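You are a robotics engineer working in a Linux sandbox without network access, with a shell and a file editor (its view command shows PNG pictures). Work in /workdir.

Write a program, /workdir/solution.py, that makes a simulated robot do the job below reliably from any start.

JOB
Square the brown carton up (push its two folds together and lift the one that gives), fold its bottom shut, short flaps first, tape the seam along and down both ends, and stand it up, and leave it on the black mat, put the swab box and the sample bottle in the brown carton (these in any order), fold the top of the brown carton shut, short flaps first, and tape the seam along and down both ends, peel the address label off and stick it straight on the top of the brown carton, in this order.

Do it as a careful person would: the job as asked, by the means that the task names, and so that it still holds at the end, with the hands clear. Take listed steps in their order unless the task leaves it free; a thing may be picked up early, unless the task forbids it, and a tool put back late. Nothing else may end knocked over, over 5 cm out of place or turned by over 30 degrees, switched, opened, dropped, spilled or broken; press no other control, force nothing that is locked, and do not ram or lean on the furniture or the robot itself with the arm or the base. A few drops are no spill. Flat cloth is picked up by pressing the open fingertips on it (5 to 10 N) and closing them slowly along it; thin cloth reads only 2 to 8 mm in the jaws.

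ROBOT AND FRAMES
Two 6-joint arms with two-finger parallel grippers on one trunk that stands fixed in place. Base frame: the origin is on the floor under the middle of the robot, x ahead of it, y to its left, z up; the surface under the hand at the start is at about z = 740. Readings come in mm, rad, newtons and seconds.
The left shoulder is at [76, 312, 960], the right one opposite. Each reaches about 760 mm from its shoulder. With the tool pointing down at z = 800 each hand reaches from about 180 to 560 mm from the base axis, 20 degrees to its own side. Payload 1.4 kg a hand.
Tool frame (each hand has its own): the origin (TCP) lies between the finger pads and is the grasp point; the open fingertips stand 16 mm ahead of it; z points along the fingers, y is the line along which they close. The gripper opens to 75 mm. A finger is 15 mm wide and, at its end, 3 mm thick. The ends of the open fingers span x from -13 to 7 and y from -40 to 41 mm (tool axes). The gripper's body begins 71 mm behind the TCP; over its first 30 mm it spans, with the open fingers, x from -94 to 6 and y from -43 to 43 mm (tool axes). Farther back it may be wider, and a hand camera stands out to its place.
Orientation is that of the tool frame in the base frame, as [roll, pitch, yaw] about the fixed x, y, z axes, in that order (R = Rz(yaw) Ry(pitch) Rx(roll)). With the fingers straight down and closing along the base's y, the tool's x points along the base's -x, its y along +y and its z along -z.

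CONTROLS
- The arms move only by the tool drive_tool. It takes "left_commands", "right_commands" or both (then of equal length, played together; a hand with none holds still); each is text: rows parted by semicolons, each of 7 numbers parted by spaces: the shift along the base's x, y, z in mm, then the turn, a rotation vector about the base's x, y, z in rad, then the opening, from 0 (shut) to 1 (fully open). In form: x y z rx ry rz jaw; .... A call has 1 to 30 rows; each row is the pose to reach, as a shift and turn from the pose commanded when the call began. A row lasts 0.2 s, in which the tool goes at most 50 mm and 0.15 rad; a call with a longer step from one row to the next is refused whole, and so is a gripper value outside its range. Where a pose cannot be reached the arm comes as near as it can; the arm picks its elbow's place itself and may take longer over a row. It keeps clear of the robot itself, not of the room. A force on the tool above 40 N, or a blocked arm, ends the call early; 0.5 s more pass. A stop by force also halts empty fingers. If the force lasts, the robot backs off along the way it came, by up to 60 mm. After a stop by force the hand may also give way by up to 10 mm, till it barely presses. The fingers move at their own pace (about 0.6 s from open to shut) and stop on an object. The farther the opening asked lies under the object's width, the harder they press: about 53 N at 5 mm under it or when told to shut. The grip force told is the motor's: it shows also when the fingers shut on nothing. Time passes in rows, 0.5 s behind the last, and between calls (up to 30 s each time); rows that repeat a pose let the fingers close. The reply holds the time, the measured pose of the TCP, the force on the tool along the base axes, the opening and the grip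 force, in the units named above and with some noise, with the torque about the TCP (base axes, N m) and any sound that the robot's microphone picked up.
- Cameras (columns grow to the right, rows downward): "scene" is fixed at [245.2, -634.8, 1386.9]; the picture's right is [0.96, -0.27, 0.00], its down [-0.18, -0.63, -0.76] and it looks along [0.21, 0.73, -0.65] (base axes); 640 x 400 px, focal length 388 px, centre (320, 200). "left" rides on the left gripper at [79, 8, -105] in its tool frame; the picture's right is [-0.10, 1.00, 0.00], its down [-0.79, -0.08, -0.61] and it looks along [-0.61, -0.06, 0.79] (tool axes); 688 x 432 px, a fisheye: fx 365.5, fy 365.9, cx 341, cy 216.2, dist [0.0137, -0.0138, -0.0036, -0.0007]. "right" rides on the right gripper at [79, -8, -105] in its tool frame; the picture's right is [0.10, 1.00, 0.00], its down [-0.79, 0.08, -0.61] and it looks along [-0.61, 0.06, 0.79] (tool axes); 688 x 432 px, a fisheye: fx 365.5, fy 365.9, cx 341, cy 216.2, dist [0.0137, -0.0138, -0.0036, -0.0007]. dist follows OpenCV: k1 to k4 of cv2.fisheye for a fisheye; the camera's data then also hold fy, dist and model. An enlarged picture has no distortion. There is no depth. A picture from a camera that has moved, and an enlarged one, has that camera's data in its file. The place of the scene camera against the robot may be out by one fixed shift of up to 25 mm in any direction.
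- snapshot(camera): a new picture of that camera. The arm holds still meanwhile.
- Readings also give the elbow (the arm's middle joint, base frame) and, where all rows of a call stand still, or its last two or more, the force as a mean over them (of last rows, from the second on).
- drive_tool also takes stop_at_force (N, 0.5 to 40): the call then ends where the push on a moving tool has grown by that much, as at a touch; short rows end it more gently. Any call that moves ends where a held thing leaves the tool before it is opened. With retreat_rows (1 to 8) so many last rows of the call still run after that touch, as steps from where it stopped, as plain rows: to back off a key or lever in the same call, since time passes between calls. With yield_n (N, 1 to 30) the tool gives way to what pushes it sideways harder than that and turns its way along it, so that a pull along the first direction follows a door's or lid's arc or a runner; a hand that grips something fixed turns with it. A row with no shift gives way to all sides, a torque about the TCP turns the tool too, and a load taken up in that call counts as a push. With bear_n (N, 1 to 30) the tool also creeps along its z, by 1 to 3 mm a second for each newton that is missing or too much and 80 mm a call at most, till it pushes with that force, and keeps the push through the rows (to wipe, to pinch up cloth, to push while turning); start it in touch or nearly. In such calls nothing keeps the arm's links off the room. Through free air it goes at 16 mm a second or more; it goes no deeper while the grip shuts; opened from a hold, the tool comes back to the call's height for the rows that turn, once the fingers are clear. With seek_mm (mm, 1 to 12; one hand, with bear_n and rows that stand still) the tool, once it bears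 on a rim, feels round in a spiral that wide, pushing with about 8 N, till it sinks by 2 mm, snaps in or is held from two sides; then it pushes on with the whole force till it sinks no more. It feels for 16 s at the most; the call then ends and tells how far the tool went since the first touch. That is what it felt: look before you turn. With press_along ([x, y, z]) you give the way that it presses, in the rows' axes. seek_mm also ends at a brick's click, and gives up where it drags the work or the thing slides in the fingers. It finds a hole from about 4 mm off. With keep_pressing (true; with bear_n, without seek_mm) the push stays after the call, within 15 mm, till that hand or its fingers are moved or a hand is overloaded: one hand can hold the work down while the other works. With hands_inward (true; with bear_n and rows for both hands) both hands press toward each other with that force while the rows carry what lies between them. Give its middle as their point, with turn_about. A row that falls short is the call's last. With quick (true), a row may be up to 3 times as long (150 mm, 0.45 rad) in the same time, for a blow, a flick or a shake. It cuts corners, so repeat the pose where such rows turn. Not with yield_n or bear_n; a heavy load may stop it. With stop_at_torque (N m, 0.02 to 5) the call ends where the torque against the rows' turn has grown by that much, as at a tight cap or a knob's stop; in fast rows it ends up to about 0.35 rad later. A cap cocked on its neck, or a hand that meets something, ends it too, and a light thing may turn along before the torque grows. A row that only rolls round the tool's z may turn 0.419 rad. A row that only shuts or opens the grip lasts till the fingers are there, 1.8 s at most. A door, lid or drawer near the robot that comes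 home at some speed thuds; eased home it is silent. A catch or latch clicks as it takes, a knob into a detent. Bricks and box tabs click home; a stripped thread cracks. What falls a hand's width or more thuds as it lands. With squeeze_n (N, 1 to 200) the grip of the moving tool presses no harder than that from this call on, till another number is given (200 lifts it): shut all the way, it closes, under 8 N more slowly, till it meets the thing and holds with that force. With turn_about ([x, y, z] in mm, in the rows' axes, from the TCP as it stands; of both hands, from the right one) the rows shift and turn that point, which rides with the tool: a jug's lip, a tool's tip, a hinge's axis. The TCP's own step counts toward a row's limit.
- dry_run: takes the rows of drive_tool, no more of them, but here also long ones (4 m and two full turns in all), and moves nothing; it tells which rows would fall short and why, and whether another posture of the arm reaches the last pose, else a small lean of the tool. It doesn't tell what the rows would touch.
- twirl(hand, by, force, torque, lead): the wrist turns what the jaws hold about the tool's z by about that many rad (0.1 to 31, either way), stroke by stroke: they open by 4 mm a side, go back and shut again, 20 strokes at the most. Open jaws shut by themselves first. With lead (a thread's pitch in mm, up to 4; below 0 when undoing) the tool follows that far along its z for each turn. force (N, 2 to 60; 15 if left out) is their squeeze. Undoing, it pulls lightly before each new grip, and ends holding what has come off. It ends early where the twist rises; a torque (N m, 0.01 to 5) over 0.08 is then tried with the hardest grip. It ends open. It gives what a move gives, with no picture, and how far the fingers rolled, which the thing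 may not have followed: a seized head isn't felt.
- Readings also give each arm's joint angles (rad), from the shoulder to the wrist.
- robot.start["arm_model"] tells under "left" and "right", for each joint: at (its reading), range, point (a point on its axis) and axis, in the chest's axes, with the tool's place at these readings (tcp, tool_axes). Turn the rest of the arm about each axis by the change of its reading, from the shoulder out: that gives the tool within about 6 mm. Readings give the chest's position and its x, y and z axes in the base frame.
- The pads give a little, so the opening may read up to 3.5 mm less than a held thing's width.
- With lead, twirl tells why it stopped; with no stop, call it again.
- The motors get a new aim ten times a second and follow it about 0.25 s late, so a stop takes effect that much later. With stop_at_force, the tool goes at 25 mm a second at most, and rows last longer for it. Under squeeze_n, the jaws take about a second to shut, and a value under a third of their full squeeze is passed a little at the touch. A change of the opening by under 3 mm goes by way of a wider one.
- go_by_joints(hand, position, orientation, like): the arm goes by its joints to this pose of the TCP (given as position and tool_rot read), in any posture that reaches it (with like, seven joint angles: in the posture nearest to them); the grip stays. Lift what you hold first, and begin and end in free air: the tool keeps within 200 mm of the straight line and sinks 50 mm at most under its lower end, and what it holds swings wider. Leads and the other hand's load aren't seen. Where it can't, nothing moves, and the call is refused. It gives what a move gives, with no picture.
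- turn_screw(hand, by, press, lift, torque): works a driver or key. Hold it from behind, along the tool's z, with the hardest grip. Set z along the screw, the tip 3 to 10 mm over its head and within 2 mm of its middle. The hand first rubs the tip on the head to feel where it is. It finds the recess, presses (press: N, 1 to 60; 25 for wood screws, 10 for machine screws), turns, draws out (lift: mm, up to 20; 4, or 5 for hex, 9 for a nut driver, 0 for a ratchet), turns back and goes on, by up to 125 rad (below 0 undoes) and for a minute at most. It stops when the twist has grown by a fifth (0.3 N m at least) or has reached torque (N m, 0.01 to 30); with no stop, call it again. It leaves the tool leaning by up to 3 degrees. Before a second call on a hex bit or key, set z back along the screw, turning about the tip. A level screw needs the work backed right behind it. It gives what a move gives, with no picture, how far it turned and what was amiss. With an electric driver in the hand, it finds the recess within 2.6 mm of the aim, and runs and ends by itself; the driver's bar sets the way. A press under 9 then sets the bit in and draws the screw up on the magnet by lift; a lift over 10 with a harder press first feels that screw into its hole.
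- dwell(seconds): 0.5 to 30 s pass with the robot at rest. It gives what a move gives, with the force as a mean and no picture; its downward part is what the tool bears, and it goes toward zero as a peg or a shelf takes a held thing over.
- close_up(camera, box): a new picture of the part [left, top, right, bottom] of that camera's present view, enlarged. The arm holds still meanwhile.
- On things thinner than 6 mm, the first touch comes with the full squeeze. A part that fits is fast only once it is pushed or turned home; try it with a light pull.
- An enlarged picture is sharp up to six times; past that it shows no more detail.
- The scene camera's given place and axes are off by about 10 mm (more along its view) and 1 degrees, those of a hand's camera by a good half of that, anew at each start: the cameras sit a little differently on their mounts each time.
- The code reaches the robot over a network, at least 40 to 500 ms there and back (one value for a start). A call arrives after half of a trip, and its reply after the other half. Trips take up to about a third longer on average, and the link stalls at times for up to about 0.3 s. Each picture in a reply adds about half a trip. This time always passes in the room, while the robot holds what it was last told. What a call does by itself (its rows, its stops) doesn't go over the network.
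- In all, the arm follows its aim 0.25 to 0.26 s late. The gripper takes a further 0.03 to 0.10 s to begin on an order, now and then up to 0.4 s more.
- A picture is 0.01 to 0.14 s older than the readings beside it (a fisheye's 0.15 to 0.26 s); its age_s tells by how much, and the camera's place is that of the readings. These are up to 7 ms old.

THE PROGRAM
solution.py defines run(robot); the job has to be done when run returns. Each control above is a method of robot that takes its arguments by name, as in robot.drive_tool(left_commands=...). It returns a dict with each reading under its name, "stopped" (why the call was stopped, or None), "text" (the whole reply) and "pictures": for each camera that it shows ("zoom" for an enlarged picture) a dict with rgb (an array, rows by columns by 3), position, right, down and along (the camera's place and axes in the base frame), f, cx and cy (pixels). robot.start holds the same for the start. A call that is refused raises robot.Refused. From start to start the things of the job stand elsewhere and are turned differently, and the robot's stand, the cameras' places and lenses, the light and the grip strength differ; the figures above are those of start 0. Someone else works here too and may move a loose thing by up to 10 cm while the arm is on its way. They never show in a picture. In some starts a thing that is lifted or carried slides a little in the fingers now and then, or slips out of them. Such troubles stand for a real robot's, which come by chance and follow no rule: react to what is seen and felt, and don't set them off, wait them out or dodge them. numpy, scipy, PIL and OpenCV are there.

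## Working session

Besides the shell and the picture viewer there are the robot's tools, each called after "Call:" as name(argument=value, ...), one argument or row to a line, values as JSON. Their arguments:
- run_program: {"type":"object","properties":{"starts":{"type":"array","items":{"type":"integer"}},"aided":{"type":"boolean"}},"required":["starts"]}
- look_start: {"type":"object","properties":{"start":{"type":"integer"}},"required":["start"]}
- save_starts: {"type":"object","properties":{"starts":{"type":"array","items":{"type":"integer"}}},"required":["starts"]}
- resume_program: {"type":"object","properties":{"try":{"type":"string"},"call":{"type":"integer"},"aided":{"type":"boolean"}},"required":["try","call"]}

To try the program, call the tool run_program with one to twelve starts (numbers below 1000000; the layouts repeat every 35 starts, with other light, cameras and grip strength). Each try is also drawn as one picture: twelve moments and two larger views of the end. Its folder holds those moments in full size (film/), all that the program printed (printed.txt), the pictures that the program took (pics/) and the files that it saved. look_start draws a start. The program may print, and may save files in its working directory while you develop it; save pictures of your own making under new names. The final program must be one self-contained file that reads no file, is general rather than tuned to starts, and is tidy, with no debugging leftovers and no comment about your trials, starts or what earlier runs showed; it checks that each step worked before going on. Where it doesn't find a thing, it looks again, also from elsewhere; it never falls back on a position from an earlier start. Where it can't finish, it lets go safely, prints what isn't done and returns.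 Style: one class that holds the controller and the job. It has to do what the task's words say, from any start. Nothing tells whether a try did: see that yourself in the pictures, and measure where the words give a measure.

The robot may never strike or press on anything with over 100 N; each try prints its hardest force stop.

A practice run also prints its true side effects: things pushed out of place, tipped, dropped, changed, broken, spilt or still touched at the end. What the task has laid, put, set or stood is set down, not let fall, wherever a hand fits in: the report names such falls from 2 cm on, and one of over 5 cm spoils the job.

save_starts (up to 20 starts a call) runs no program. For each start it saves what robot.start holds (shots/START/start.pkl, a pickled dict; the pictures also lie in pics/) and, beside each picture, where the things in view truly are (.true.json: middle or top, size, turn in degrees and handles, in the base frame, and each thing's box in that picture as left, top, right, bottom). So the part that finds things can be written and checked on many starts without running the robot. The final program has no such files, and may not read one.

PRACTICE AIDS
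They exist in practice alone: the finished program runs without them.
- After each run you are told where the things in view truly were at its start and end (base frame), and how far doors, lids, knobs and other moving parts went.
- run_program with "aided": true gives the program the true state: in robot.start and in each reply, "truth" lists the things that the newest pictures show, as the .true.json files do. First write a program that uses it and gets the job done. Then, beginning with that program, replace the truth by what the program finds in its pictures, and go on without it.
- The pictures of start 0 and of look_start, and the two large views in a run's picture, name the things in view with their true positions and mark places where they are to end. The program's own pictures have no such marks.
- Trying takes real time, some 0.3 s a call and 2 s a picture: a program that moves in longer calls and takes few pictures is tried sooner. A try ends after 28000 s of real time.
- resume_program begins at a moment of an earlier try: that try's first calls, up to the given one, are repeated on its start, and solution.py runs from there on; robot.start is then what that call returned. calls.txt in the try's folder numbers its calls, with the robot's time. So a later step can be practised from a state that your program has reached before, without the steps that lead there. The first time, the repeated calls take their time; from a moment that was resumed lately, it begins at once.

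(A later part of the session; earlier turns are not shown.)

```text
truly, at the start (base frame, mm): brown carton middle [540.0, -203.0, 744.0], turned -116.0 degrees; black mat top [535.0, -150.0, 742.0], turned -90.0 degrees; swab box middle [542.0, 165.0, 760.0], turned 166.0 degrees; brown carton inside top [500.0, -184.0, 815.0], turned -116.0 degrees; sample bottle middle [485.0, 79.0, 777.0], turned -141.0 degrees; address label middle [705.0, 113.0, 815.0], turned -101.0 degrees; brown carton back bottom flap middle [402.0, -292.0, 753.0], turned to 0.0 degrees (shut 90.0, open 0.0); brown carton front bottom flap middle [462.0, -166.0, 744.0], turned to 0.0 degrees (shut 90.0, open 0.0); brown carton left bottom flap middle [479.0, -141.0, 750.0], turned to 0.0 degrees (shut 90.0, open 0.0); brown carton right bottom flap middle [392.0, -321.0, 746.0], turned to -0.0 degrees (shut 90.0, open 0.0); brown carton back wall middle [480.0, -330.0, 753.0], turned to 178.0 degrees (shut 90.0, open 0.0); brown carton left wall middle [553.0, -176.0, 750.0], turned to 2.0 degrees (shut 90.0, open 0.0); brown carton back top flap middle [558.0, -367.0, 753.0], turned to 0.0 degrees (shut 90.0, open 0.0); brown carton left top flap middle [627.0, -212.0, 750.0], turned to 0.0 degrees (shut 90.0, open 0.0); brown carton front top flap middle [618.0, -240.0, 744.0], turned to 0.0 degrees (shut 90.0, open 0.0)
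truly, at the end (base frame, mm): brown carton middle [563.0, -84.0, 794.0], turned -89.0 degrees; address label middle [491.0, -90.0, 847.0], turned -178.0 degrees; brown carton right top flap middle [491.0, -154.0, 841.0], turned to 90.8 degrees (shut 90.0, open 0.0); brown carton right wall middle [493.0, -190.0, 794.0], turned to 87.2 degrees (shut 90.0, open 0.0); brown carton back top flap middle [456.0, -92.0, 845.0], turned to 90.3 degrees (shut 90.0, open 0.0); brown carton back wall middle [420.0, -92.0, 794.0], turned to 92.8 degrees (shut 90.0, open 0.0); brown carton front top flap middle [528.0, -84.0, 845.0], turned to 90.2 degrees (shut 90.0, open 0.0); brown carton left top flap middle [493.0, -22.0, 841.0], turned to 90.0 degrees (shut 90.0, open 0.0)
truly, parts that move: brown carton back bottom flap turns from 90 (shut) to 0 (open) degrees: 0 at the start, 0 to 90.3 on the way, 90 at the end; brown carton front bottom flap turns from 90 (shut) to 0 (open) degrees: 0 at the start, 0 to 90.4 on the way, 90 at the end; brown carton left bottom flap turns from 90 (shut) to 0 (open) degrees: 0 at the start, -0.7 to 148.9 on the way, 89.7 at the end; brown carton right bottom flap turns from 90 (shut) to 0 (open) degrees: -0 at the start, -0 to 151 on the way, 89.7 at the end; brown carton back wall turns from 90 (shut) to 0 (open) degrees: 178 at the start, 45 to 178 on the way, 92.8 at the end; brown carton left wall turns from 90 (shut) to 0 (open) degrees: 2 at the start, 2 to 135 on the way, 87.2 at the end; brown carton back top flap turns from 90 (shut) to 0 (open) degrees: 0 at the start, -0.2 to 90.4 on the way, 90.3 at the end; brown carton left top flap turns from 90 (shut) to 0 (open) degrees: 0 at the start, -4.1 to 136.4 on the way, 90 at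 the end

start 15: the program ran to its end; ended at 1144 s after 621 calls; force stops 0; side effects: none; picture: runs/093_start15/film.png
truly, at the start (base frame, mm): brown carton middle [427.0, -36.0, 744.0], turned -81.0 degrees; black mat top [485.0, 0.0, 742.0], turned -90.0 degrees; swab box middle [504.0, 291.0, 760.0], turned -150.0 degrees; brown carton inside top [383.0, -43.0, 815.0], turned -81.0 degrees; sample bottle middle [384.0, 235.0, 777.0], turned 72.0 degrees; address label middle [635.0, 279.0, 815.0], turned -91.0 degrees; brown carton left bottom flap middle [341.0, -19.0, 750.0], turned to 0.0 degrees (shut 90.0, open 0.0); brown carton front bottom flap middle [342.0, -49.0, 744.0], turned to 0.0 degrees (shut 90.0, open 0.0); brown carton back bottom flap middle [363.0, -188.0, 753.0], turned to 0.0 degrees (shut 90.0, open 0.0); brown carton left wall middle [422.0, -6.0, 750.0], turned to 2.0 degrees (shut 90.0, open 0.0); brown carton right bottom flap middle [371.0, -217.0, 746.0], turned to -0.0 degrees (shut 90.0, open 0.0); brown carton back wall middle [448.0, -175.0, 753.0], turned to 178.0 degrees (shut 90.0, open 0.0); brown carton right wall middle [453.0, -205.0, 746.0], turned to 2.0 degrees (shut 90.0, open 0.0); brown carton left top flap middle [504.0, 6.0, 750.0], turned to 0.0 degrees (shut 90.0, open 0.0); brown carton front top flap middle [512.0, -23.0, 744.0], turned to 0.0 degrees (shut 90.0, open 0.0); brown carton back top flap middle [534.0, -161.0, 753.0], turned to 0.0 degrees (shut 90.0, open 0.0)
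truly, at the end (base frame, mm): brown carton middle [534.0, -45.0, 794.0], turned -84.0 degrees; address label middle [462.0, -61.0, 847.0], turned -174.0 degrees; brown carton right top flap middle [468.0, -121.0, 841.0], turned to 90.8 degrees (shut 90.0, open 0.0); brown carton right wall middle [473.0, -157.0, 794.0], turned to 87.2 degrees (shut 90.0, open 0.0); brown carton back top flap middle [427.0, -62.0, 845.0], turned to 90.2 degrees (shut 90.0, open 0.0); green tea towel middle [458.0, -476.0, 757.0]; brown carton back wall middle [392.0, -66.0, 794.0], turned to 92.8 degrees (shut 90.0, open 0.0); brown carton left wall middle [452.0, 46.0, 794.0], turned to 87.2 degrees (shut 90.0, open 0.0); brown carton front top flap middle [498.0, -48.0, 845.0], turned to 90.3 degrees (shut 90.0, open 0.0); brown carton left top flap middle [458.0, 11.0, 841.0], turned to 90.0 degrees (shut 90.0, open 0.0); red tape gun middle [564.0, -320.0, 769.0], turned 6.0 degrees
truly, parts that move: brown carton left bottom flap turns from 90 (shut) to 0 (open) degrees: 0 at the start, 0 to 152 on the way, 89.7 at the end; brown carton front bottom flap turns from 90 (shut) to 0 (open) degrees: 0 at the start, 0 to 90.4 on the way, 90 at the end; brown carton back bottom flap turns from 90 (shut) to 0 (open) degrees: 0 at the start, 0 to 90.4 on the way, 90 at the end; brown carton left wall turns from 90 (shut) to 0 (open) degrees: 2 at the start, 2 to 135 on the way, 87.2 at the end; brown carton right bottom flap turns from 90 (shut) to 0 (open) degrees: -0 at the start, -0 to 149.3 on the way, 89.7 at the end; brown carton back wall turns from 90 (shut) to 0 (open) degrees: 178 at the start, 45 to 178 on the way, 92.8 at the end; brown carton right wall turns from 90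 (shut) to 0 (open) degrees: 2 at the start, 2 to 135 on the way, 87.2 at the end; brown carton left top flap turns from 90 (shut) to 0 (open) degrees: 0 at the start, -1.2 to 136.4 on the way, 90 at the end

start 17: the program ran to its end; ended at 1004 s after 518 calls; force stops 1, the hardest at 46 N; side effects: none; picture: runs/093_start17/film.png
truly, at the start (base frame, mm): brown carton middle [426.0, 51.0, 744.0], turned -79.0 degrees; black mat top [435.0, 0.0, 742.0], turned -90.0 degrees; swab box middle [319.0, 285.0, 760.0], turned -91.0 degrees; brown carton inside top [383.0, 42.0, 815.0], turned -79.0 degrees; sample bottle middle [435.0, 338.0, 777.0], turned 79.0 degrees; address label middle [569.0, 278.0, 815.0], turned -110.0 degrees; brown carton back bottom flap middle [368.0, -103.0, 753.0], turned to 0.0 degrees (shut 90.0, open 0.0); brown carton front bottom flap middle [342.0, 35.0, 744.0], turned to 0.0 degrees (shut 90.0, open 0.0); brown carton left bottom flap middle [340.0, 65.0, 750.0], turned to 0.0 degrees (shut 90.0, open 0.0); brown carton right bottom flap middle [378.0, -132.0, 746.0], turned to -0.0 degrees (shut 90.0, open 0.0); brown carton back wall middle [453.0, -86.0, 753.0], turned to 178.0 degrees (shut 90.0, open 0.0); brown carton left wall middle [421.0, 81.0, 750.0], turned to 2.0 degrees (shut 90.0, open 0.0); brown carton right wall middle [459.0, -116.0, 746.0], turned to 2.0 degrees (shut 90.0, open 0.0); brown carton left top flap middle [502.0, 96.0, 750.0], turned to 0.0 degrees (shut 90.0, open 0.0); brown carton back top flap middle [538.0, -70.0, 753.0], turned to 0.0 degrees (shut 90.0, open 0.0); brown carton front top flap middle [511.0, 67.0, 744.0], turned to 0.0 degrees (shut 90.0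, open 0.0)
truly, at the end (base frame, mm): brown carton middle [516.0, -56.0, 794.0], turned -83.0 degrees; black mat top [435.0, 0.0, 742.0], turned -90.0 degrees; address label middle [446.0, -66.0, 847.0], turned -170.0 degrees; green tea towel middle [408.0, -476.0, 757.0]; brown carton right top flap middle [453.0, -131.0, 841.0], turned to 90.4 degrees (shut 90.0, open 0.0); brown carton right wall middle [457.0, -166.0, 794.0], turned to 90.1 degrees (shut 90.0, open 0.0); brown carton back top flap middle [408.0, -70.0, 845.0], turned to 90.3 degrees (shut 90.0, open 0.0); brown carton back wall middle [373.0, -74.0, 794.0], turned to 89.9 degrees (shut 90.0, open 0.0); red tape gun middle [495.0, -311.0, 769.0], turned 9.0 degrees; brown carton front top flap middle [480.0, -61.0, 845.0], turned to 90.3 degrees (shut 90.0, open 0.0); brown carton left wall middle [431.0, 36.0, 794.0], turned to 90.1 degrees (shut 90.0, open 0.0); brown carton left top flap middle [436.0, 0.0, 841.0], turned to 90.0 degrees (shut 90.0, open 0.0); red cloth middle [377.0, -662.0, 757.0]; label feeder middle [594.0, 269.0, 777.0], turned -110.0 degrees
truly, parts that move: brown carton back bottom flap turns from 90 (shut) to 0 (open) degrees: 0 at the start, -1.5 to 90.4 on the way, 90 at the end; brown carton front bottom flap turns from 90 (shut) to 0 (open) degrees: 0 at the start, -1.5 to 90.4 on the way, 90 at the end; brown carton left bottom flap turns from 90 (shut) to 0 (open) degrees: 0 at the start, 0 to 151.1 on the way, 89.7 at the end; brown carton right bottom flap turns from 90 (shut) to 0 (open) degrees: -0 at the start, -0 to 151.3 on the way, 89.7 at the end; brown carton back wall turns from 90 (shut) to 0 (open) degrees: 178 at the start, 45 to 178 on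 the way, 89.9 at the end; brown carton left wall turns from 90 (shut) to 0 (open) degrees: 2 at the start, 2 to 135 on the way, 90.1 at the end; brown carton right wall turns from 90 (shut) to 0 (open) degrees: 2 at the start, 2 to 135 on the way, 90.1 at the end; brown carton left top flap turns from 90 (shut) to 0 (open) degrees: 0 at the start, 0 to 136.4 on the way, 90 at the end

start 18: the program ran to its end; ended at 1028 s after 538 calls; force stops 0; side effects: none; picture: runs/093_start18/film.png
truly, at the start (base frame, mm): brown carton middle [357.0, -27.0, 744.0], turned -99.0 degrees; black mat top [335.0, -50.0, 742.0], turned -90.0 degrees; swab box middle [367.0, 223.0, 760.0], turned 3.0 degrees; brown carton inside top [313.0, -19.0, 815.0], turned -99.0 degrees; sample bottle middle [246.0, 220.0, 777.0], turned 87.0 degrees; address label middle [526.0, 211.0, 815.0], turned -89.0 degrees; brown carton front bottom flap middle [272.0, -12.0, 744.0], turned to 0.0 degrees (shut 90.0, open 0.0); brown carton left bottom flap middle [281.0, 17.0, 750.0], turned to 0.0 degrees (shut 90.0, open 0.0); brown carton back bottom flap middle [249.0, -150.0, 753.0], turned to 0.0 degrees (shut 90.0, open 0.0); brown carton left wall middle [362.0, 3.0, 750.0], turned to 2.0 degrees (shut 90.0, open 0.0); brown carton back wall middle [334.0, -165.0, 753.0], turned to 178.0 degrees (shut 90.0, open 0.0); brown carton left top flap middle [444.0, -10.0, 750.0], turned to 0.0 degrees (shut 90.0, open 0.0); brown carton front top flap middle [442.0, -41.0, 744.0], turned to 0.0 degrees (shut 90.0, open 0.0); brown carton back top flap middle [420.0, -179.0, 753.0], turned to 0.0 degrees (shut 90.0, open 0.0); label feeder middle [552.0, 211.0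, 777.0], turned -89.0 degrees; red tape gun middle [364.0, -346.0, 769.0], turned 10.0 degrees
truly, at the end (base frame, mm): brown carton middle [470.0, -36.0, 794.0], turned -85.0 degrees; black mat top [335.0, -50.0, 742.0], turned -90.0 degrees; address label middle [398.0, -48.0, 847.0], turned -174.0 degrees; red tape gun middle [359.0, -346.0, 769.0], turned 11.0 degrees; brown carton right top flap middle [403.0, -111.0, 841.0], turned to 90.5 degrees (shut 90.0, open 0.0); green tea towel middle [308.0, -526.0, 757.0]; brown carton right wall middle [407.0, -147.0, 794.0], turned to 87.3 degrees (shut 90.0, open 0.0); brown carton back top flap middle [363.0, -51.0, 845.0], turned to 90.3 degrees (shut 90.0, open 0.0); brown carton back wall middle [328.0, -54.0, 794.0], turned to 92.7 degrees (shut 90.0, open 0.0); brown carton left wall middle [390.0, 56.0, 794.0], turned to 87.3 degrees (shut 90.0, open 0.0); brown carton left top flap middle [395.0, 21.0, 841.0], turned to 90.0 degrees (shut 90.0, open 0.0); brown carton front top flap middle [435.0, -39.0, 845.0], turned to 90.3 degrees (shut 90.0, open 0.0); label feeder middle [553.0, 211.0, 777.0], turned -89.0 degrees
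truly, parts that move: brown carton front bottom flap turns from 90 (shut) to 0 (open) degrees: 0 at the start, 0 to 90.4 on the way, 90 at the end; brown carton left bottom flap turns from 90 (shut) to 0 (open) degrees: 0 at the start, 0 to 151.3 on the way, 89.7 at the end; brown carton back bottom flap turns from 90 (shut) to 0 (open) degrees: 0 at the start, 0 to 90.4 on the way, 90 at the end; brown carton left wall turns from 90 (shut) to 0 (open) degrees: 2 at the start, 2 to 135 on the way, 87.3 at the end; brown carton back wall turns from 90 (shut) to 0 (open) degrees: 178 at the start, 45 to 178 on the way, 92.7 at the end; brown carton left top flap turns from 90 (shut) to 0 (open) degrees: 0 at the start, -1.5 to 136.4 on the way, 90 at the end; brown carton front top flap turns from 90 (shut) to 0 (open) degrees: 0 at the start, -2.4 to 90.4 on the way, 90.3 at the end; brown carton back top flap turns from 90 (shut) to 0 (open) degrees: 0 at the start, -0.4 to 90.4 on the way, 90.3 at the end

start 19: the program ran to its end; ended at 1123 s after 517 calls; force stops 0; side effects: none; picture: runs/093_start19/film.png
truly, at the start (base frame, mm): brown carton middle [485.0, -61.0, 744.0], turned -78.0 degrees; black mat top [485.0, -100.0, 742.0], turned -90.0 degrees; swab box middle [556.0, 161.0, 760.0], turned 86.0 degrees; brown carton inside top [441.0, -70.0, 815.0], turned -78.0 degrees; sample bottle middle [457.0, 189.0, 777.0], turned 78.0 degrees; address label middle [644.0, 172.0, 815.0], turned -97.0 degrees; brown carton left bottom flap middle [398.0, -49.0, 750.0], turned to 0.0 degrees (shut 90.0, open 0.0); brown carton front bottom flap middle [400.0, -79.0, 744.0], turned to 0.0 degrees (shut 90.0, open 0.0); brown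 carton back bottom flap middle [430.0, -216.0, 753.0], turned to 0.0 degrees (shut 90.0, open 0.0); brown carton left wall middle [478.0, -31.0, 750.0], turned to 2.0 degrees (shut 90.0, open 0.0); brown carton back wall middle [515.0, -197.0, 753.0], turned to 178.0 degrees (shut 90.0, open 0.0); brown carton left top flap middle [559.0, -14.0, 750.0], turned to 0.0 degrees (shut 90.0, open 0.0); brown carton front top flap middle [569.0, -42.0, 744.0], turned to 0.0 degrees (shut 90.0, open 0.0); brown carton back top flap middle [599.0, -179.0, 753.0], turned to 0.0 degrees (shut 90.0, open 0.0)
truly, at the end (base frame, mm): address label middle [450.0, -86.0, 847.0], turned -175.0 degrees; brown carton right top flap middle [452.0, -149.0, 841.0], turned to 90.2 degrees (shut 90.0, open 0.0); brown carton right wall middle [455.0, -185.0, 794.0], turned to 87.2 degrees (shut 90.0, open 0.0); brown carton back top flap middle [414.0, -88.0, 845.0], turned to 90.3 degrees (shut 90.0, open 0.0); brown carton back wall middle [379.0, -90.0, 794.0], turned to 92.8 degrees (shut 90.0, open 0.0); red tape gun middle [510.0, -398.0, 769.0], turned 11.0 degrees; brown carton front top flap middle [486.0, -78.0, 845.0], turned to 90.3 degrees (shut 90.0, open 0.0); brown carton left top flap middle [449.0, -17.0, 841.0], turned to 90.0 degrees (shut 90.0, open 0.0); green tea towel middle [458.0, -576.0, 757.0]; brown carton left wall middle [445.0, 18.0, 794.0], turned to 87.2 degrees (shut 90.0, open 0.0)
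truly, parts that move: brown carton left bottom flap turns from 90 (shut) to 0 (open) degrees: 0 at the start, 0 to 147.8 on the way, 89.7 at the end; brown carton front bottom flap turns from 90 (shut) to 0 (open) degrees: 0 at the start, -1.5 to 90.4 on the way, 90 at the end; brown carton back bottom flap turns from 90 (shut) to 0 (open) degrees: 0 at the start, -1.5 to 90.3 on the way, 90 at the end; brown carton left wall turns from 90 (shut) to 0 (open) degrees: 2 at the start, 2 to 135 on the way, 87.2 at the end; brown carton back wall turns from 90 (shut) to 0 (open) degrees: 178 at the start, 45 to 178 on the way, 92.8 at the end; brown carton left top flap turns from 90 (shut) to 0 (open) degrees: 0 at the start, -1.3 to 136.4 on the way, 90 at the end; brown carton front top flap turns from 90 (shut) to 0 (open) degrees: 0 at the start, -1.8 to 90.4 on the way, 90.3 at the end; brown carton back top flap turns from 90 (shut) to 0 (open) degrees: 0 at the start, 0 to 90.4 on the way, 90.3 at the end

start 20: the program ran to its end; ended at 1096 s after 518 calls; force stops 0; side effects: none; picture: runs/093_start20/film.png
truly, at the start (base frame, mm): brown carton middle [428.0, -27.0, 744.0], turned -68.0 degrees; black mat top [435.0, -50.0, 742.0], turned -90.0 degrees; swab box middle [400.0, 251.0, 760.0], turned 17.0 degrees; brown carton inside top [386.0, -44.0, 815.0], turned -68.0 degrees; sample bottle middle [501.0, 178.0, 777.0], turned -93.0 degrees; address label middle [619.0, 213.0, 815.0], turned -105.0 degrees; brown carton left bottom flap middle [340.0, -30.0, 750.0], turned to 0.0 degrees (shut 90.0, open 0.0); brown carton front bottom flap middle [348.0, -59.0, 744.0], turned to 0.0 degrees (shut 90.0, open 0.0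); brown carton left wall middle [417.0, 1.0, 750.0], turned to 2.0 degrees (shut 90.0, open 0.0); brown carton back bottom flap middle [399.0, -189.0, 753.0], turned to 0.0 degrees (shut 90.0, open 0.0); brown carton back wall middle [480.0, -157.0, 753.0], turned to 178.0 degrees (shut 90.0, open 0.0); brown carton left top flap middle [493.0, 32.0, 750.0], turned to 0.0 degrees (shut 90.0, open 0.0); brown carton front top flap middle [508.0, 5.0, 744.0], turned to 0.0 degrees (shut 90.0, open 0.0); brown carton back top flap middle [560.0, -125.0, 753.0], turned to 0.0 degrees (shut 90.0, open 0.0); label feeder middle [644.0, 206.0, 777.0], turned -105.0 degrees; red tape gun middle [481.0, -371.0, 769.0], turned 4.0 degrees
truly, at the end (base frame, mm): brown carton middle [520.0, -41.0, 794.0], turned -83.0 degrees; address label middle [449.0, -55.0, 847.0], turned -174.0 degrees; brown carton right top flap middle [455.0, -117.0, 840.0], turned to 91.3 degrees (shut 90.0, open 0.0); brown carton right wall middle [460.0, -152.0, 794.0], turned to 88.2 degrees (shut 90.0, open 0.0); green tea towel middle [408.0, -526.0, 757.0]; red tape gun middle [477.0, -370.0, 769.0], turned 6.0 degrees; brown carton back top flap middle [413.0, -58.0, 845.0], turned to 90.4 degrees (shut 90.0, open 0.0); brown carton back wall middle [377.0, -62.0, 794.0], turned to 91.8 degrees (shut 90.0, open 0.0); brown carton left wall middle [437.0, 50.0, 794.0], turned to 88.2 degrees (shut 90.0, open 0.0); brown carton front top flap middle [484.0, -45.0, 845.0], turned to 90.3 degrees (shut 90.0, open 0.0); brown carton left top flap middle [442.0, 15.0, 841.0], turned to 90.1 degrees (shut 90.0, open 0.0)
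truly, parts that move: brown carton left bottom flap turns from 90 (shut) to 0 (open) degrees: 0 at the start, -0.7 to 151.7 on the way, 89.7 at the end; brown carton front bottom flap turns from 90 (shut) to 0 (open) degrees: 0 at the start, 0 to 90.4 on the way, 90 at the end; brown carton left wall turns from 90 (shut) to 0 (open) degrees: 2 at the start, 2 to 135 on the way, 88.2 at the end; brown carton back bottom flap turns from 90 (shut) to 0 (open) degrees: 0 at the start, 0 to 90.4 on the way, 90 at the end; brown carton back wall turns from 90 (shut) to 0 (open) degrees: 178 at the start, 45 to 178 on the way, 91.8 at the end; brown carton left top flap turns from 90 (shut) to 0 (open) degrees: 0 at the start, -1.4 to 136.5 on the way, 90.1 at the end; brown carton front top flap turns from 90 (shut) to 0 (open) degrees: 0 at the start, -1 to 90.4 on the way, 90.3 at the end; brown carton back top flap turns from 90 (shut) to 0 (open) degrees: 0 at the start, -0.2 to 90.4 on the way, 90.4 at the end

start 21: the program ran to its end; ended at 660 s after 325 calls; force stops 0; side effects: none; picture: runs/093_start21/film.png
truly, at the start (base frame, mm): brown carton middle [430.0, 120.0, 744.0], turned -90.0 degrees; black mat top [435.0, 50.0, 742.0], turned -90.0 degrees; swab box middle [476.0, 294.0, 761.0], turned -137.0 degrees; brown carton inside top [385.0, 120.0, 815.0], turned -90.0 degrees; sample bottle middle [299.0, 335.0, 777.0], turned 43.0 degrees; address label middle [590.0, 325.0, 815.0], turned -90.0 degrees; brown carton back bottom flap middle [344.0, -20.0, 753.0], turned to 0.0 degrees (shut 90.0, open 0.0); brown carton back wall middle [430.0, -20.0, 753.0], turned to 178.0 degrees (shut 90.0, open 0.0); brown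 carton front bottom flap middle [344.0, 120.0, 744.0], turned to 0.0 degrees (shut 90.0, open 0.0); brown carton left bottom flap middle [348.0, 150.0, 750.0], turned to 0.0 degrees (shut 90.0, open 0.0); brown carton back top flap middle [516.0, -20.0, 753.0], turned to 0.0 degrees (shut 90.0, open 0.0); brown carton left wall middle [430.0, 150.0, 750.0], turned to 2.0 degrees (shut 90.0, open 0.0); red tape gun middle [464.0, -246.0, 769.0], turned 10.0 degrees; brown carton front top flap middle [516.0, 120.0, 744.0], turned to 0.0 degrees (shut 90.0, open 0.0); brown carton left top flap middle [512.0, 150.0, 750.0], turned to 0.0 degrees (shut 90.0, open 0.0); label feeder middle [616.0, 325.0, 777.0], turned -90.0 degrees
truly, at the end (base frame, mm): brown carton middle [412.0, 74.0, 863.0], turned -160.0 degrees; black mat top [435.0, 50.0, 742.0], turned -90.0 degrees; swab box middle [439.0, 352.0, 760.0], turned 176.0 degrees; brown carton inside top [436.0, 6.0, 908.0], turned -160.0 degrees; sample bottle middle [299.0, 335.0, 777.0], turned 43.0 degrees; address label middle [590.0, 325.0, 815.0], turned -90.0 degrees; green tea towel middle [408.0, -426.0, 757.0]; brown carton right wall middle [337.0, -30.0, 863.0], turned to 87.2 degrees (shut 90.0, open 0.0); brown carton front bottom flap middle [421.0, 47.0, 935.0], turned to 53.3 degrees (shut 90.0, open 0.0); brown carton right bottom flap middle [371.0, -19.0, 910.0], turned to 90.2 degrees (shut 90.0, open 0.0); red tape gun middle [469.0, -247.0, 769.0], turned 11.0 degrees; brown carton back bottom flap middle [445.0, -38.0, 937.0], turned to 49.7 degrees (shut 90.0, open 0.0); brown carton back wall middle [454.0, -64.0, 863.0], turned to 92.8 degrees (shut 90.0, open 0.0); brown carton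 right top flap middle [338.0, -30.0, 781.0], turned to 1.0 degrees (shut 90.0, open 0.0); brown carton front top flap middle [414.0, 68.0, 777.0], turned to 9.4 degrees (shut 90.0, open 0.0); red cloth middle [377.0, -612.0, 757.0]
truly, parts that move: brown carton back bottom flap turns from 90 (shut) to 0 (open) degrees: 0 at the start, -1.5 to 86 on the way, 49.7 at the end; brown carton back wall turns from 90 (shut) to 0 (open) degrees: 178 at the start, 45 to 178 on the way, 92.8 at the end; brown carton front bottom flap turns from 90 (shut) to 0 (open) degrees: 0 at the start, -3.7 to 90.4 on the way, 53.3 at the end; brown carton left bottom flap turns from 90 (shut) to 0 (open) degrees: 0 at the start, 0 to 149.1 on the way, 90.8 at the end; brown carton back top flap turns from 90 (shut) to 0 (open) degrees: 0 at the start, -11.1 to 1.9 on the way, -0.9 at the end; brown carton left wall turns from 90 (shut) to 0 (open) degrees: 2 at the start, 2 to 135 on the way, 87.2 at the end; brown carton front top flap turns from 90 (shut) to 0 (open) degrees: 0 at the start, 0 to 19.7 on the way, 9.4 at the end; brown carton left top flap turns from 90 (shut) to 0 (open) degrees: 0 at the start, 0 to 0 on the way, 0 at the end

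start 22: the program ran to its end; ended at 983 s after 492 calls; force stops 0; side effects: none; picture: runs/093_start22/film.png
truly, at the start (base frame, mm): brown carton middle [380.0, 70.0, 744.0], turned -90.0 degrees; black mat top [385.0, 0.0, 742.0], turned -90.0 degrees; swab box middle [383.0, 231.0, 760.0], turned -176.0 degrees; brown carton inside top [335.0, 70.0, 815.0], turned -90.0 degrees; sample bottle middle [256.0, 332.0, 777.0], turned -107.0 degrees; address label middle [540.0, 275.0, 815.0], turned -90.0 degrees; brown carton back bottom flap middle [294.0, -70.0, 753.0], turned to 0.0 degrees (shut 90.0, open 0.0); brown carton right bottom flap middle [298.0, -100.0, 746.0], turned to -0.0 degrees (shut 90.0, open 0.0); brown carton front bottom flap middle [294.0, 70.0, 744.0], turned to 0.0 degrees (shut 90.0, open 0.0); brown carton back wall middle [380.0, -70.0, 753.0], turned to 178.0 degrees (shut 90.0, open 0.0); brown carton left bottom flap middle [298.0, 100.0, 750.0], turned to 0.0 degrees (shut 90.0, open 0.0); brown carton right wall middle [380.0, -100.0, 746.0], turned to 2.0 degrees (shut 90.0, open 0.0); brown carton left wall middle [380.0, 100.0, 750.0], turned to 2.0 degrees (shut 90.0, open 0.0); brown carton back top flap middle [466.0, -70.0, 753.0], turned to 0.0 degrees (shut 90.0, open 0.0); brown carton left top flap middle [462.0, 100.0, 750.0], turned to 0.0 degrees (shut 90.0, open 0.0); brown carton right top flap middle [462.0, -100.0, 746.0], turned to -0.0 degrees (shut 90.0, open 0.0)
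truly, at the end (base frame, mm): brown carton middle [502.0, -50.0, 794.0], turned -84.0 degrees; black mat top [385.0, 0.0, 742.0], turned -90.0 degrees; address label middle [433.0, -64.0, 847.0], turned -174.0 degrees; green tea towel middle [358.0, -476.0, 757.0]; red tape gun middle [419.0, -298.0, 769.0], turned 10.0 degrees; brown carton right top flap middle [436.0, -126.0, 841.0], turned to 90.0 degrees (shut 90.0, open 0.0); brown carton right wall middle [441.0, -161.0, 794.0], turned to 87.3 degrees (shut 90.0, open 0.0); brown carton back top flap middle [396.0, -66.0, 845.0], turned to 90.3 degrees (shut 90.0, open 0.0); brown carton back wall middle [360.0, -70.0, 794.0], turned to 92.7 degrees (shut 90.0, open 0.0); brown carton front top flap middle [467.0, -53.0, 845.0], turned to 90.2 degrees (shut 90.0, open 0.0); brown carton left wall middle [421.0, 42.0, 794.0], turned to 87.3 degrees (shut 90.0, open 0.0); label feeder middle [566.0, 275.0, 777.0], turned -90.0 degrees; brown carton left top flap middle [426.0, 6.0, 841.0], turned to 90.0 degrees (shut 90.0, open 0.0); red cloth middle [327.0, -662.0, 757.0]
truly, parts that move: brown carton back bottom flap turns from 90 (shut) to 0 (open) degrees: 0 at the start, 0 to 90.4 on the way, 90 at the end; brown carton right bottom flap turns from 90 (shut) to 0 (open) degrees: -0 at the start, -0 to 151.4 on the way, 89.7 at the end; brown carton front bottom flap turns from 90 (shut) to 0 (open) degrees: 0 at the start, 0 to 90.4 on the way, 90 at the end; brown carton back wall turns from 90 (shut) to 0 (open) degrees: 178 at the start, 45 to 178 on the way, 92.7 at the end; brown carton left bottom flap turns from 90 (shut) to 0 (open) degrees: 0 at the start, 0 to 151.9 on the way, 89.7 at the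 end; brown carton right wall turns from 90 (shut) to 0 (open) degrees: 2 at the start, 2 to 135 on the way, 87.3 at the end; brown carton left wall turns from 90 (shut) to 0 (open) degrees: 2 at the start, 2 to 135 on the way, 87.3 at the end; brown carton back top flap turns from 90 (shut) to 0 (open) degrees: 0 at the start, -0.1 to 90.4 on the way, 90.3 at the end

start 23: the program ran to its end; ended at 1062 s after 506 calls; force stops 0; side effects: none; picture: runs/093_start23/film.png
truly, at the start (base frame, mm): brown carton middle [471.0, 9.0, 744.0], turned -65.0 degrees; black mat top [435.0, -50.0, 742.0], turned -90.0 degrees; swab box middle [476.0, 222.0, 760.0], turned 102.0 degrees; brown carton inside top [430.0, -10.0, 815.0], turned -65.0 degrees; sample bottle middle [324.0, 210.0, 777.0], turned -165.0 degrees; address label middle [573.0, 236.0, 815.0], turned -90.0 degrees; brown carton front bottom flap middle [393.0, -28.0, 744.0], turned to 0.0 degrees (shut 90.0, open 0.0); brown carton left bottom flap middle [383.0, 1.0, 750.0], turned to 0.0 degrees (shut 90.0, open 0.0); brown carton back bottom flap middle [452.0, -155.0, 753.0], turned to 0.0 degrees (shut 90.0, open 0.0); brown carton left wall middle [458.0, 36.0, 750.0], turned to 2.0 degrees (shut 90.0, open 0.0); brown carton back wall middle [530.0, -118.0, 753.0], turned to 178.0 degrees (shut 90.0, open 0.0); brown carton left top flap middle [532.0, 71.0, 750.0], turned to 0.0 degrees (shut 90.0, open 0.0); brown carton front top flap middle [549.0, 45.0, 744.0], turned to 0.0 degrees (shut 90.0, open 0.0); brown carton back top flap middle [608.0, -81.0, 753.0], turned to 0.0 degrees (shut 90.0, open 0.0); red tape gun middle [493.0, -366.0, 769.0], turned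 5.0 degrees
truly, at the end (base frame, mm): brown carton middle [512.0, -46.0, 794.0], turned -84.0 degrees; address label middle [442.0, -60.0, 847.0], turned -172.0 degrees; brown carton right top flap middle [448.0, -121.0, 841.0], turned to 90.0 degrees (shut 90.0, open 0.0); brown carton right wall middle [452.0, -156.0, 794.0], turned to 88.8 degrees (shut 90.0, open 0.0); brown carton back top flap middle [405.0, -60.0, 845.0], turned to 90.3 degrees (shut 90.0, open 0.0); green tea towel middle [408.0, -526.0, 757.0]; brown carton back wall middle [370.0, -64.0, 794.0], turned to 91.2 degrees (shut 90.0, open 0.0); red tape gun middle [485.0, -364.0, 769.0], turned 6.0 degrees; brown carton left wall middle [430.0, 46.0, 794.0], turned to 88.8 degrees (shut 90.0, open 0.0); brown carton front top flap middle [477.0, -50.0, 845.0], turned to 90.3 degrees (shut 90.0, open 0.0); brown carton left top flap middle [435.0, 11.0, 841.0], turned to 90.0 degrees (shut 90.0, open 0.0); label feeder middle [599.0, 236.0, 777.0], turned -90.0 degrees
truly, parts that move: brown carton front bottom flap turns from 90 (shut) to 0 (open) degrees: 0 at the start, 0 to 90.4 on the way, 90 at the end; brown carton left bottom flap turns from 90 (shut) to 0 (open) degrees: 0 at the start, 0 to 149.3 on the way, 89.7 at the end; brown carton back bottom flap turns from 90 (shut) to 0 (open) degrees: 0 at the start, 0 to 90.4 on the way, 90 at the end; brown carton left wall turns from 90 (shut) to 0 (open) degrees: 2 at the start, 2 to 135 on the way, 88.8 at the end; brown carton back wall turns from 90 (shut) to 0 (open) degrees: 178 at the start, 45 to 178 on the way, 91.2 at the end; brown carton left top flap turns from 90 (shut) to 0 (open) degrees: 0 at the start, -1.4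 to 136.4 on the way, 90 at the end; brown carton front top flap turns from 90 (shut) to 0 (open) degrees: 0 at the start, -2.4 to 90.4 on the way, 90.3 at the end; brown carton back top flap turns from 90 (shut) to 0 (open) degrees: 0 at the start, -0.1 to 90.4 on the way, 90.3 at the end
```

```bash
cd /workdir; cp -r src backup/src_1700; tail -3 /tmp/mem.log; G='TROUBLE|END|Not done|^   \[.*[^p]$|lower' W=170 N=12 ./logs | sed 's/C[=~].*//'
```

```text
273
274
274
== 093_start6
TROUBLE tape_along<tape<close RuntimeError('the tape does not follow the roller')
   [221] heard: thud
   [221] stopped in row 19 (right hand): the held thing left the tool; the commanded pose is now the measured one (11 -22 118 74 -0.1 0.9) (65 26 77 -11 -67 -34) (11 -22 
TROUBLE drive<travel<put<put_away RuntimeError('a move was cut short: stopped in row 19 (right hand): the held thing left the tool; the commanded pose is now the measured
TROUBLE locate<find RuntimeError('the gun is not in sight')
TROUBLE pick<take_gun<tape<close RuntimeError('there is no room to grip the gun')
TROUBLE pick<stage_gun<take_gun<tape<close RuntimeError('there is no room to grip the gun')
TROUBLE pick<stage_gun<take_gun<tape<close RuntimeError('there is no room to grip the gun')
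TROUBLE pick<stage_gun<take_gun<tape<close RuntimeError('there is no room to grip the gun')
TROUBLE pick<return_gun<give_up RuntimeError('there is no room to grip the gun')
Not done: fold and tape the long bottom flaps; stand the carton up; put the swab box in; put the sample bottle in; slide the carton back; fold the short top flaps; fold a
END calls 290 cpu 39 time 632.5 troubles 9 MB 275
== 093_start10
TROUBLE tape_along<tape<close RuntimeError('the tape does not follow the roller')
   [338] heard: thud
   [338] stopped in row 12 (left hand): the held thing left the tool; the commanded pose is now the measured one (-1.6 18 114 37 -1.2 1.2) (-10 -22 118 74 -0.4 0.3) (-32 
TROUBLE drive<travel<stow RuntimeError('a move was cut short: stopped in row 12 (left hand): the held thing left the tool; the commanded pose is now the measured one')
END calls 583 cpu 57 time 1173.1 troubles 2 MB 281
== 093_start12
TROUBLE travel<bring<drag<align_flat<square RuntimeError('the left hand cannot reach its next pose')
TROUBLE travel<bring<drag<align_flat<square RuntimeError('the left hand cannot reach its next pose')
   [496] stopped in row 13 (left hand): the held thing left the tool; the commanded pose is now the measured one (-28 30 106 -9 -43 -58) (3 32 83 55 43 1.3) (-26 33 111 -
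TROUBLE drive<move<_dmove<stick<label RuntimeError('a move was cut short: stopped in row 13 (left hand): the held thing left the tool; the commanded pose is now the measu
END calls 552 cpu 50 time 1059.7 troubles 3 MB 278
== 093_start15
TROUBLE move<_dmove<pick<take_gun<tape<close RuntimeError('the right hand cannot reach [ 592. -334.  799.]')
TROUBLE tape_along<tape<close RuntimeError('the tape does not follow the roller')
END calls 621 cpu 55 time 1144.0 troubles 2 MB 279
== 093_start16
260 plan lower 9 -10
   [298] stopped in row 8 (left hand): the held thing left the tool; the commanded pose is now the measured one (-19 36 86 46 -2.7 1.0) (-10 -22 118 74 0.0 0.3) (-30 29 5
TROUBLE drive<travel<stow RuntimeError('a move was cut short: stopped in row 8 (left hand): the held thing left the tool; the commanded pose is now the measured one')
TROUBLE return_gun RuntimeError('the tape gun is not back in its place')
END calls 587 cpu 52 time 1150.8 troubles 2 MB 278
== 093_start17
   [88] stopped in row 4 (right hand): the force on the tool passed its limit at 46 N (the readings are from after the stop); the commanded pose is now the measured one (
TROUBLE drive<move<_dmove<reach<carry<stand RuntimeError('a move was cut short: stopped in row 4 (right hand): the force on the tool passed its limit at 46 N (the reading
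END calls 518 cpu 51 time 1004.0 troubles 1 MB 277
== 093_start18
   [291] stopped in row 1 (left hand): the held thing left the tool; the commanded pose is now the measured one (-23 -3 139 38 0.8 2.0) (-10 -22 118 74 0.1 0.5) (-22 -3 1
TROUBLE drive<travel<stow RuntimeError('a move was cut short: stopped in row 1 (left hand): the held thing left the tool; the commanded pose is now the measured one')
END calls 538 cpu 57 time 1028.3 troubles 1 MB 279
== 093_start19
END calls 517 cpu 46 time 1122.7 troubles 0 MB 276
== 093_start20
   [463] stopped in row 7 (left hand): the held thing left the tool; the commanded pose is now the measured one (-4 38 126 -44 -0.8 -90) (-10 -22 118 74 0.1 0.1) (-4 35 1
TROUBLE drive<move<_dmove<peel<label RuntimeError('a move was cut short: stopped in row 7 (left hand): the held thing left the tool; the commanded pose is now the measure
END calls 518 cpu 54 time 1096.3 troubles 1 MB 365
== 093_start21
TROUBLE move<_dmove<lift_off<fold_held<fold_long<close RuntimeError('the left hand cannot reach [ 469.  -15. 1001.]')
TROUBLE travel<bring<carry<slide<fold_long<close RuntimeError('the left hand cannot reach its next pose')
TROUBLE travel<bring<carry<slide<fold_long<close RuntimeError('the left hand cannot reach its next pose')
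TROUBLE travel<bring<carry<slide<fold_long<close RuntimeError('the left hand cannot reach its next pose')
TROUBLE travel<bring<carry<slide<fold_long<close RuntimeError('the left hand cannot reach its next pose')
Not done: fold and tape the long bottom flaps; stand the carton up; put the swab box in; put the sample bottle in; slide the carton back; fold the short top flaps; fold a
END calls 325 cpu 44 time 659.6 troubles 5 MB 279
== 093_start22
END calls 492 cpu 53 time 983.2 troubles 0 MB 280
== 093_start23
END calls 506 cpu 48 time 1061.9 troubles 0 MB 279
```

```bash
cd /workdir; for s in 6 10 15; do echo == $s; grep -B14 -m1 "TROUBLE tape_along" runs/093_start$s/log.txt | sed -E 's/[BFLR]B[=~](89|90|91|92) ?//g; s/ t90//; s/LW[=~][0-9]+ ?//; s/l\([^)]*\) F\([^)]*\) //' | cut -c1-150; done;  echo; grep -A14 -m1 " hold " runs/093_start22/log.txt | sed -E 's/[BFLR]B[=~](89|90|91|92) ?//g; s/ t90//; s/LW[=~][0-9]+ ?//; s/l\([^)]*\) F\([^)]*\) //' | cut -c1-150
```

```text
== 6
203 roll -116 860 62 (0.9 -8 -7) (0.3 0.2) heard: rip r(435 -305 1016) F(1 -7 -5) C=[340 -72 863] y-89 
204 roll -116 880 62 (-2.1 -8 -4) (0.2 0.6) heard: rip r(437 -304 1033) F(0 -5 -5) C=[340 -72 863] y-89 
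205 roll -116 903 62 (-5 -8 -4) (-0.1 1.0)  r(438 -305 1055) F(-1 -5 -2) C=[340 -72 863] y-89 
206 roll -118 916 62 (1.2 2.6 10) (-0.3 0.1)  r(434 -311 1060) F(0 1 -5) C=[340 -72 863] y-89 
207 roll -118 938 62 (-0.7 -0.4 4) (0.1 0.1)  r(436 -308 1088) F(1 0 -6) C=[340 -72 863] y-89 
208 roll -90 938 62 (1.0 -0.8 0.7) (0.3 -0.1)  r(435 -279 1092) F(-2 -1 -5) C=[340 -72 863] y-89 
209 roll -88 928 62 (-0.6 0.8 0.7) (0.4 0.4) heard: rip r(435 -277 1083) F(-1 -1 1) C=[340 -72 863] y-89 
210 roll -58 928 62 (2.3 -0.8 1.8) (0.9 0.2) heard: rip r(433 -246 1082) F(-1 -1 3) C=[340 -72 863] y-89 
213 roll -28 928 75 (1.9 -7 1.3) (1.0 -0.2) heard: rip r(433 -176 1103) F(-2 -1 2) C=[340 -72 863] y-89 
214 roll 1.5 928 90 (-1.0 -9 0.8) (1.1 0.0)  r(433 -100 1118) F(0 0 4) C=[340 -72 863] y-89 
215 roll 32 928 105 (-5 -6 0.7) (1.2 0.6)  r(432 -25 1122) F(-1 -2 2) C=[340 -72 863] y-89 
216 roll 62 928 120 (-5 -5 1.0) (0.7 0.6)  r(430 50 1114) F(0 -2 4) C=[340 -72 863] y-89 
   [217] heard: snap
217 roll 92 928 130 (-5 -2.8 0.9) (1.1 0.5) heard: snap r(428 109 1102) F(-2 -4 3) C=[340 -72 863] y-89 
TROUBLE tape_along<tape<close RuntimeError('the tape does not follow the roller')
== 10
175 roll -136 860 62 (1.3 -0.6 -0.3) (0.1 -0.4)  r(508 -320 1013) F(-2 1 -3) C=[386 -74 863] y-84 BB=88 
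176 roll -116 860 62 (-2.5 -4 -5) (-0.6 -0.1) heard: rip r(508 -301 1014) F(2 -7 -4) C=[386 -74 863] y-84 BB=88 
177 roll -116 880 62 (-2.1 -4 -3) (-0.7 0.0) heard: rip r(507 -301 1033) F(0 -6 -7) C=[386 -74 863] y-84 BB=88 
178 roll -116 903 62 (-2.9 -5 -3) (-0.4 0.8) heard: rip r(506 -301 1056) F(1 -7 -8) C=[386 -74 863] y-84 BB=88 
179 roll -118 916 62 (0.9 1.0 6) (-0.3 0.1)  r(504 -303 1063) F(0 0 -6) C=[386 -74 863] y-84 BB=88 
180 roll -118 938 62 (-0.0 0.1 3) (-0.1 0.1)  r(506 -302 1088) F(-1 0 -5) C=[386 -74 863] y-84 BB=88 
181 roll -90 938 62 (0.8 -0.7 0.9) (0.2 -0.0)  r(503 -274 1090) F(1 0 -4) C=[386 -74 863] y-84 BB=88 
182 roll -88 928 62 (1.2 2.2 3) (0.4 -0.3) heard: rip r(503 -272 1080) F(0 0 3) C=[386 -74 863] y-84 
183 roll -58 928 62 (2.1 -1.2 4) (0.7 -0.3) heard: rip r(500 -240 1079) F(0 -1 4) C=[386 -74 863] y-84 
186 roll -28 928 75 (3 -7 2.7) (0.9 -0.4) heard: rip r(492 -171 1101) F(3 1 3) C=[386 -74 863] y-84 
187 roll 1.5 928 90 (-0.8 -8 2.2) (1.3 -0.4) heard: rip r(487 -95 1116) F(-1 -1 1) C=[386 -74 863] y-84 
188 roll 32 928 105 (-5 -9 1.7) (1.3 0.2) heard: rip r(480 -19 1121) F(-1 -1 2) C=[387 -74 863] y-84 
189 roll 62 928 120 (-11 -6 1.7) (1.1 1.1)  r(473 55 1114) F(-2 -2 4) C=[387 -74 863] y-84 
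190 roll 92 928 130 (-8 -2.9 1.4) (0.8 1.0)  r(464 112 1102) F(-2 -4 2) C=[387 -74 863] y-84 
TROUBLE tape_along<tape<close RuntimeError('the tape does not follow the roller')
== 15
213 roll -136 860 62 (0.8 -0.1 0.3) (0.1 -0.3)  r(489 -320 1013) F(-2 1 -3) C=[396 -61 863] y-89 
214 roll -116 860 62 (-0.4 -6 -5) (-0.3 -0.2) heard: rip r(489 -299 1014) F(2 -8 -4) C=[396 -61 863] y-89 
215 roll -116 880 62 (-1.7 -7 -2.6) (-0.3 0.1) heard: rip r(490 -299 1032) F(1 -5 -6) C=[396 -60 863] y-89 
216 roll -116 903 62 (-3 -7 -2.0) (-0.1 0.7) heard: rip r(490 -299 1054) F(-1 -4 -4) C=[396 -60 863] y-89 
217 roll -118 916 62 (0.1 0.1 6) (0.0 0.0)  r(489 -302 1063) F(-2 1 -4) C=[396 -60 863] y-89 
218 roll -118 938 62 (-0.5 -1.4 2.0) (0.2 0.2)  r(489 -300 1090) F(1 0 -5) C=[396 -60 863] y-89 
219 roll -90 938 62 (0.1 0.6 0.8) (-0.0 0.0)  r(489 -274 1091) F(2 -1 -5) C=[396 -60 863] y-89 
220 roll -88 928 62 (-0.2 3 1.0) (0.2 0.4) heard: rip r(489 -272 1083) F(0 -1 4) C=[396 -60 863] y-89 
221 roll -58 928 62 (2.1 -0.6 1.6) (0.7 0.1) heard: rip r(488 -240 1081) F(1 -1 3) C=[396 -60 863] y-89 
224 roll -28 928 75 (2.1 -9 0.8) (1.2 -0.2) heard: rip r(489 -168 1102) F(-1 -1 2) C=[396 -60 863] y-89 
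225 roll 1.5 928 90 (-4 -7 0.9) (1.1 0.2) heard: rip r(492 -95 1118) F(-2 -1 2) C=[396 -60 863] y-89 
226 roll 32 928 105 (-7 -11 0.3) (1.1 0.5)  r(493 -17 1123) F(-2 -3 1) C=[397 -60 863] y-89 
227 roll 62 928 120 (-8 -7 0.2) (1.0 0.7)  r(493 57 1116) F(-2 -3 0) C=[397 -60 863] y-89 
228 roll 92 928 130 (-8 -1.7 0.7) (1.2 0.9)  r(491 113 1103) F(-1 -3 2) C=[397 -60 863] y-89 
TROUBLE tape_along<tape<close RuntimeError('the tape does not follow the roller')

161 hold (-1.0 -2.8 4) r(500 -342 1020) F(0 0 -5) C=[385 -79 863] y-84 
162 roll -136 860 62 (-0.1 -0.3 -2.2) (-0.0 0.1)  r(499 -330 1015) F(2 -1 -4) C=[385 -79 863] y-84 
163 roll -136 860 62 (-0.6 -0.7 -0.9) (-0.1 0.1)  r(500 -330 1014) F(0 0 -3) C=[385 -79 863] y-84 
164 roll -116 860 62 (-0.3 -4 -4) (-0.1 0.2)  r(498 -310 1014) F(2 -8 -4) C=[385 -79 863] y-84 
165 roll -116 880 62 (-0.4 -4 -2.3) (-0.1 0.7) heard: rip r(497 -310 1032) F(1 -7 -7) C=[385 -79 863] y-84 
166 roll -116 903 62 (-3 -5 -3) (-0.2 1.1) heard: rip r(499 -310 1056) F(2 -7 -8) C=[385 -79 863] y-84 
167 roll -118 916 62 (0.9 2.4 7) (-0.1 0.4)  r(496 -314 1062) F(-1 0 -6) C=[385 -79 863] y-84 
168 roll -118 938 62 (0.4 0.0 3) (0.2 0.3)  r(497 -312 1089) F(0 0 -6) C=[385 -79 863] y-84 
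169 roll -90 938 62 (-0.9 -0.7 -0.1) (0.4 0.3)  r(496 -283 1092) F(1 -1 -4) C=[385 -79 863] y-84 
170 roll -88 928 62 (-0.5 0.8 -2.6) (0.4 0.9) heard: rip r(494 -281 1085) F(0 -1 4) C=[385 -79 863] y-84 
171 roll -58 928 62 (0.8 -3 -1.9) (0.6 0.7) heard: rip r(492 -250 1083) F(1 -1 4) C=[385 -79 863] y-84 
174 roll -28 928 75 (1.2 -6 -2.2) (1.1 0.4) heard: rip r(487 -183 1105) F(-4 -3 2) C=[385 -79 863] y-84 
175 roll 1.5 928 90 (-2.9 -8 -2.8) (1.4 0.5) heard: rip r(483 -107 1121) F(-2 -1 4) C=[385 -79 863] y-84 
176 roll 32 928 105 (-8 -7 -4) (1.0 1.0) heard: rip r(479 -31 1127) F(-1 -2 3) C=[385 -79 863] y-84 
177 roll 62 928 120 (-8 -0.4 -3) (1.1 1.2) heard: rip r(471 41 1118) F(-2 -3 5) C=[385 -78 863] y-84 
```

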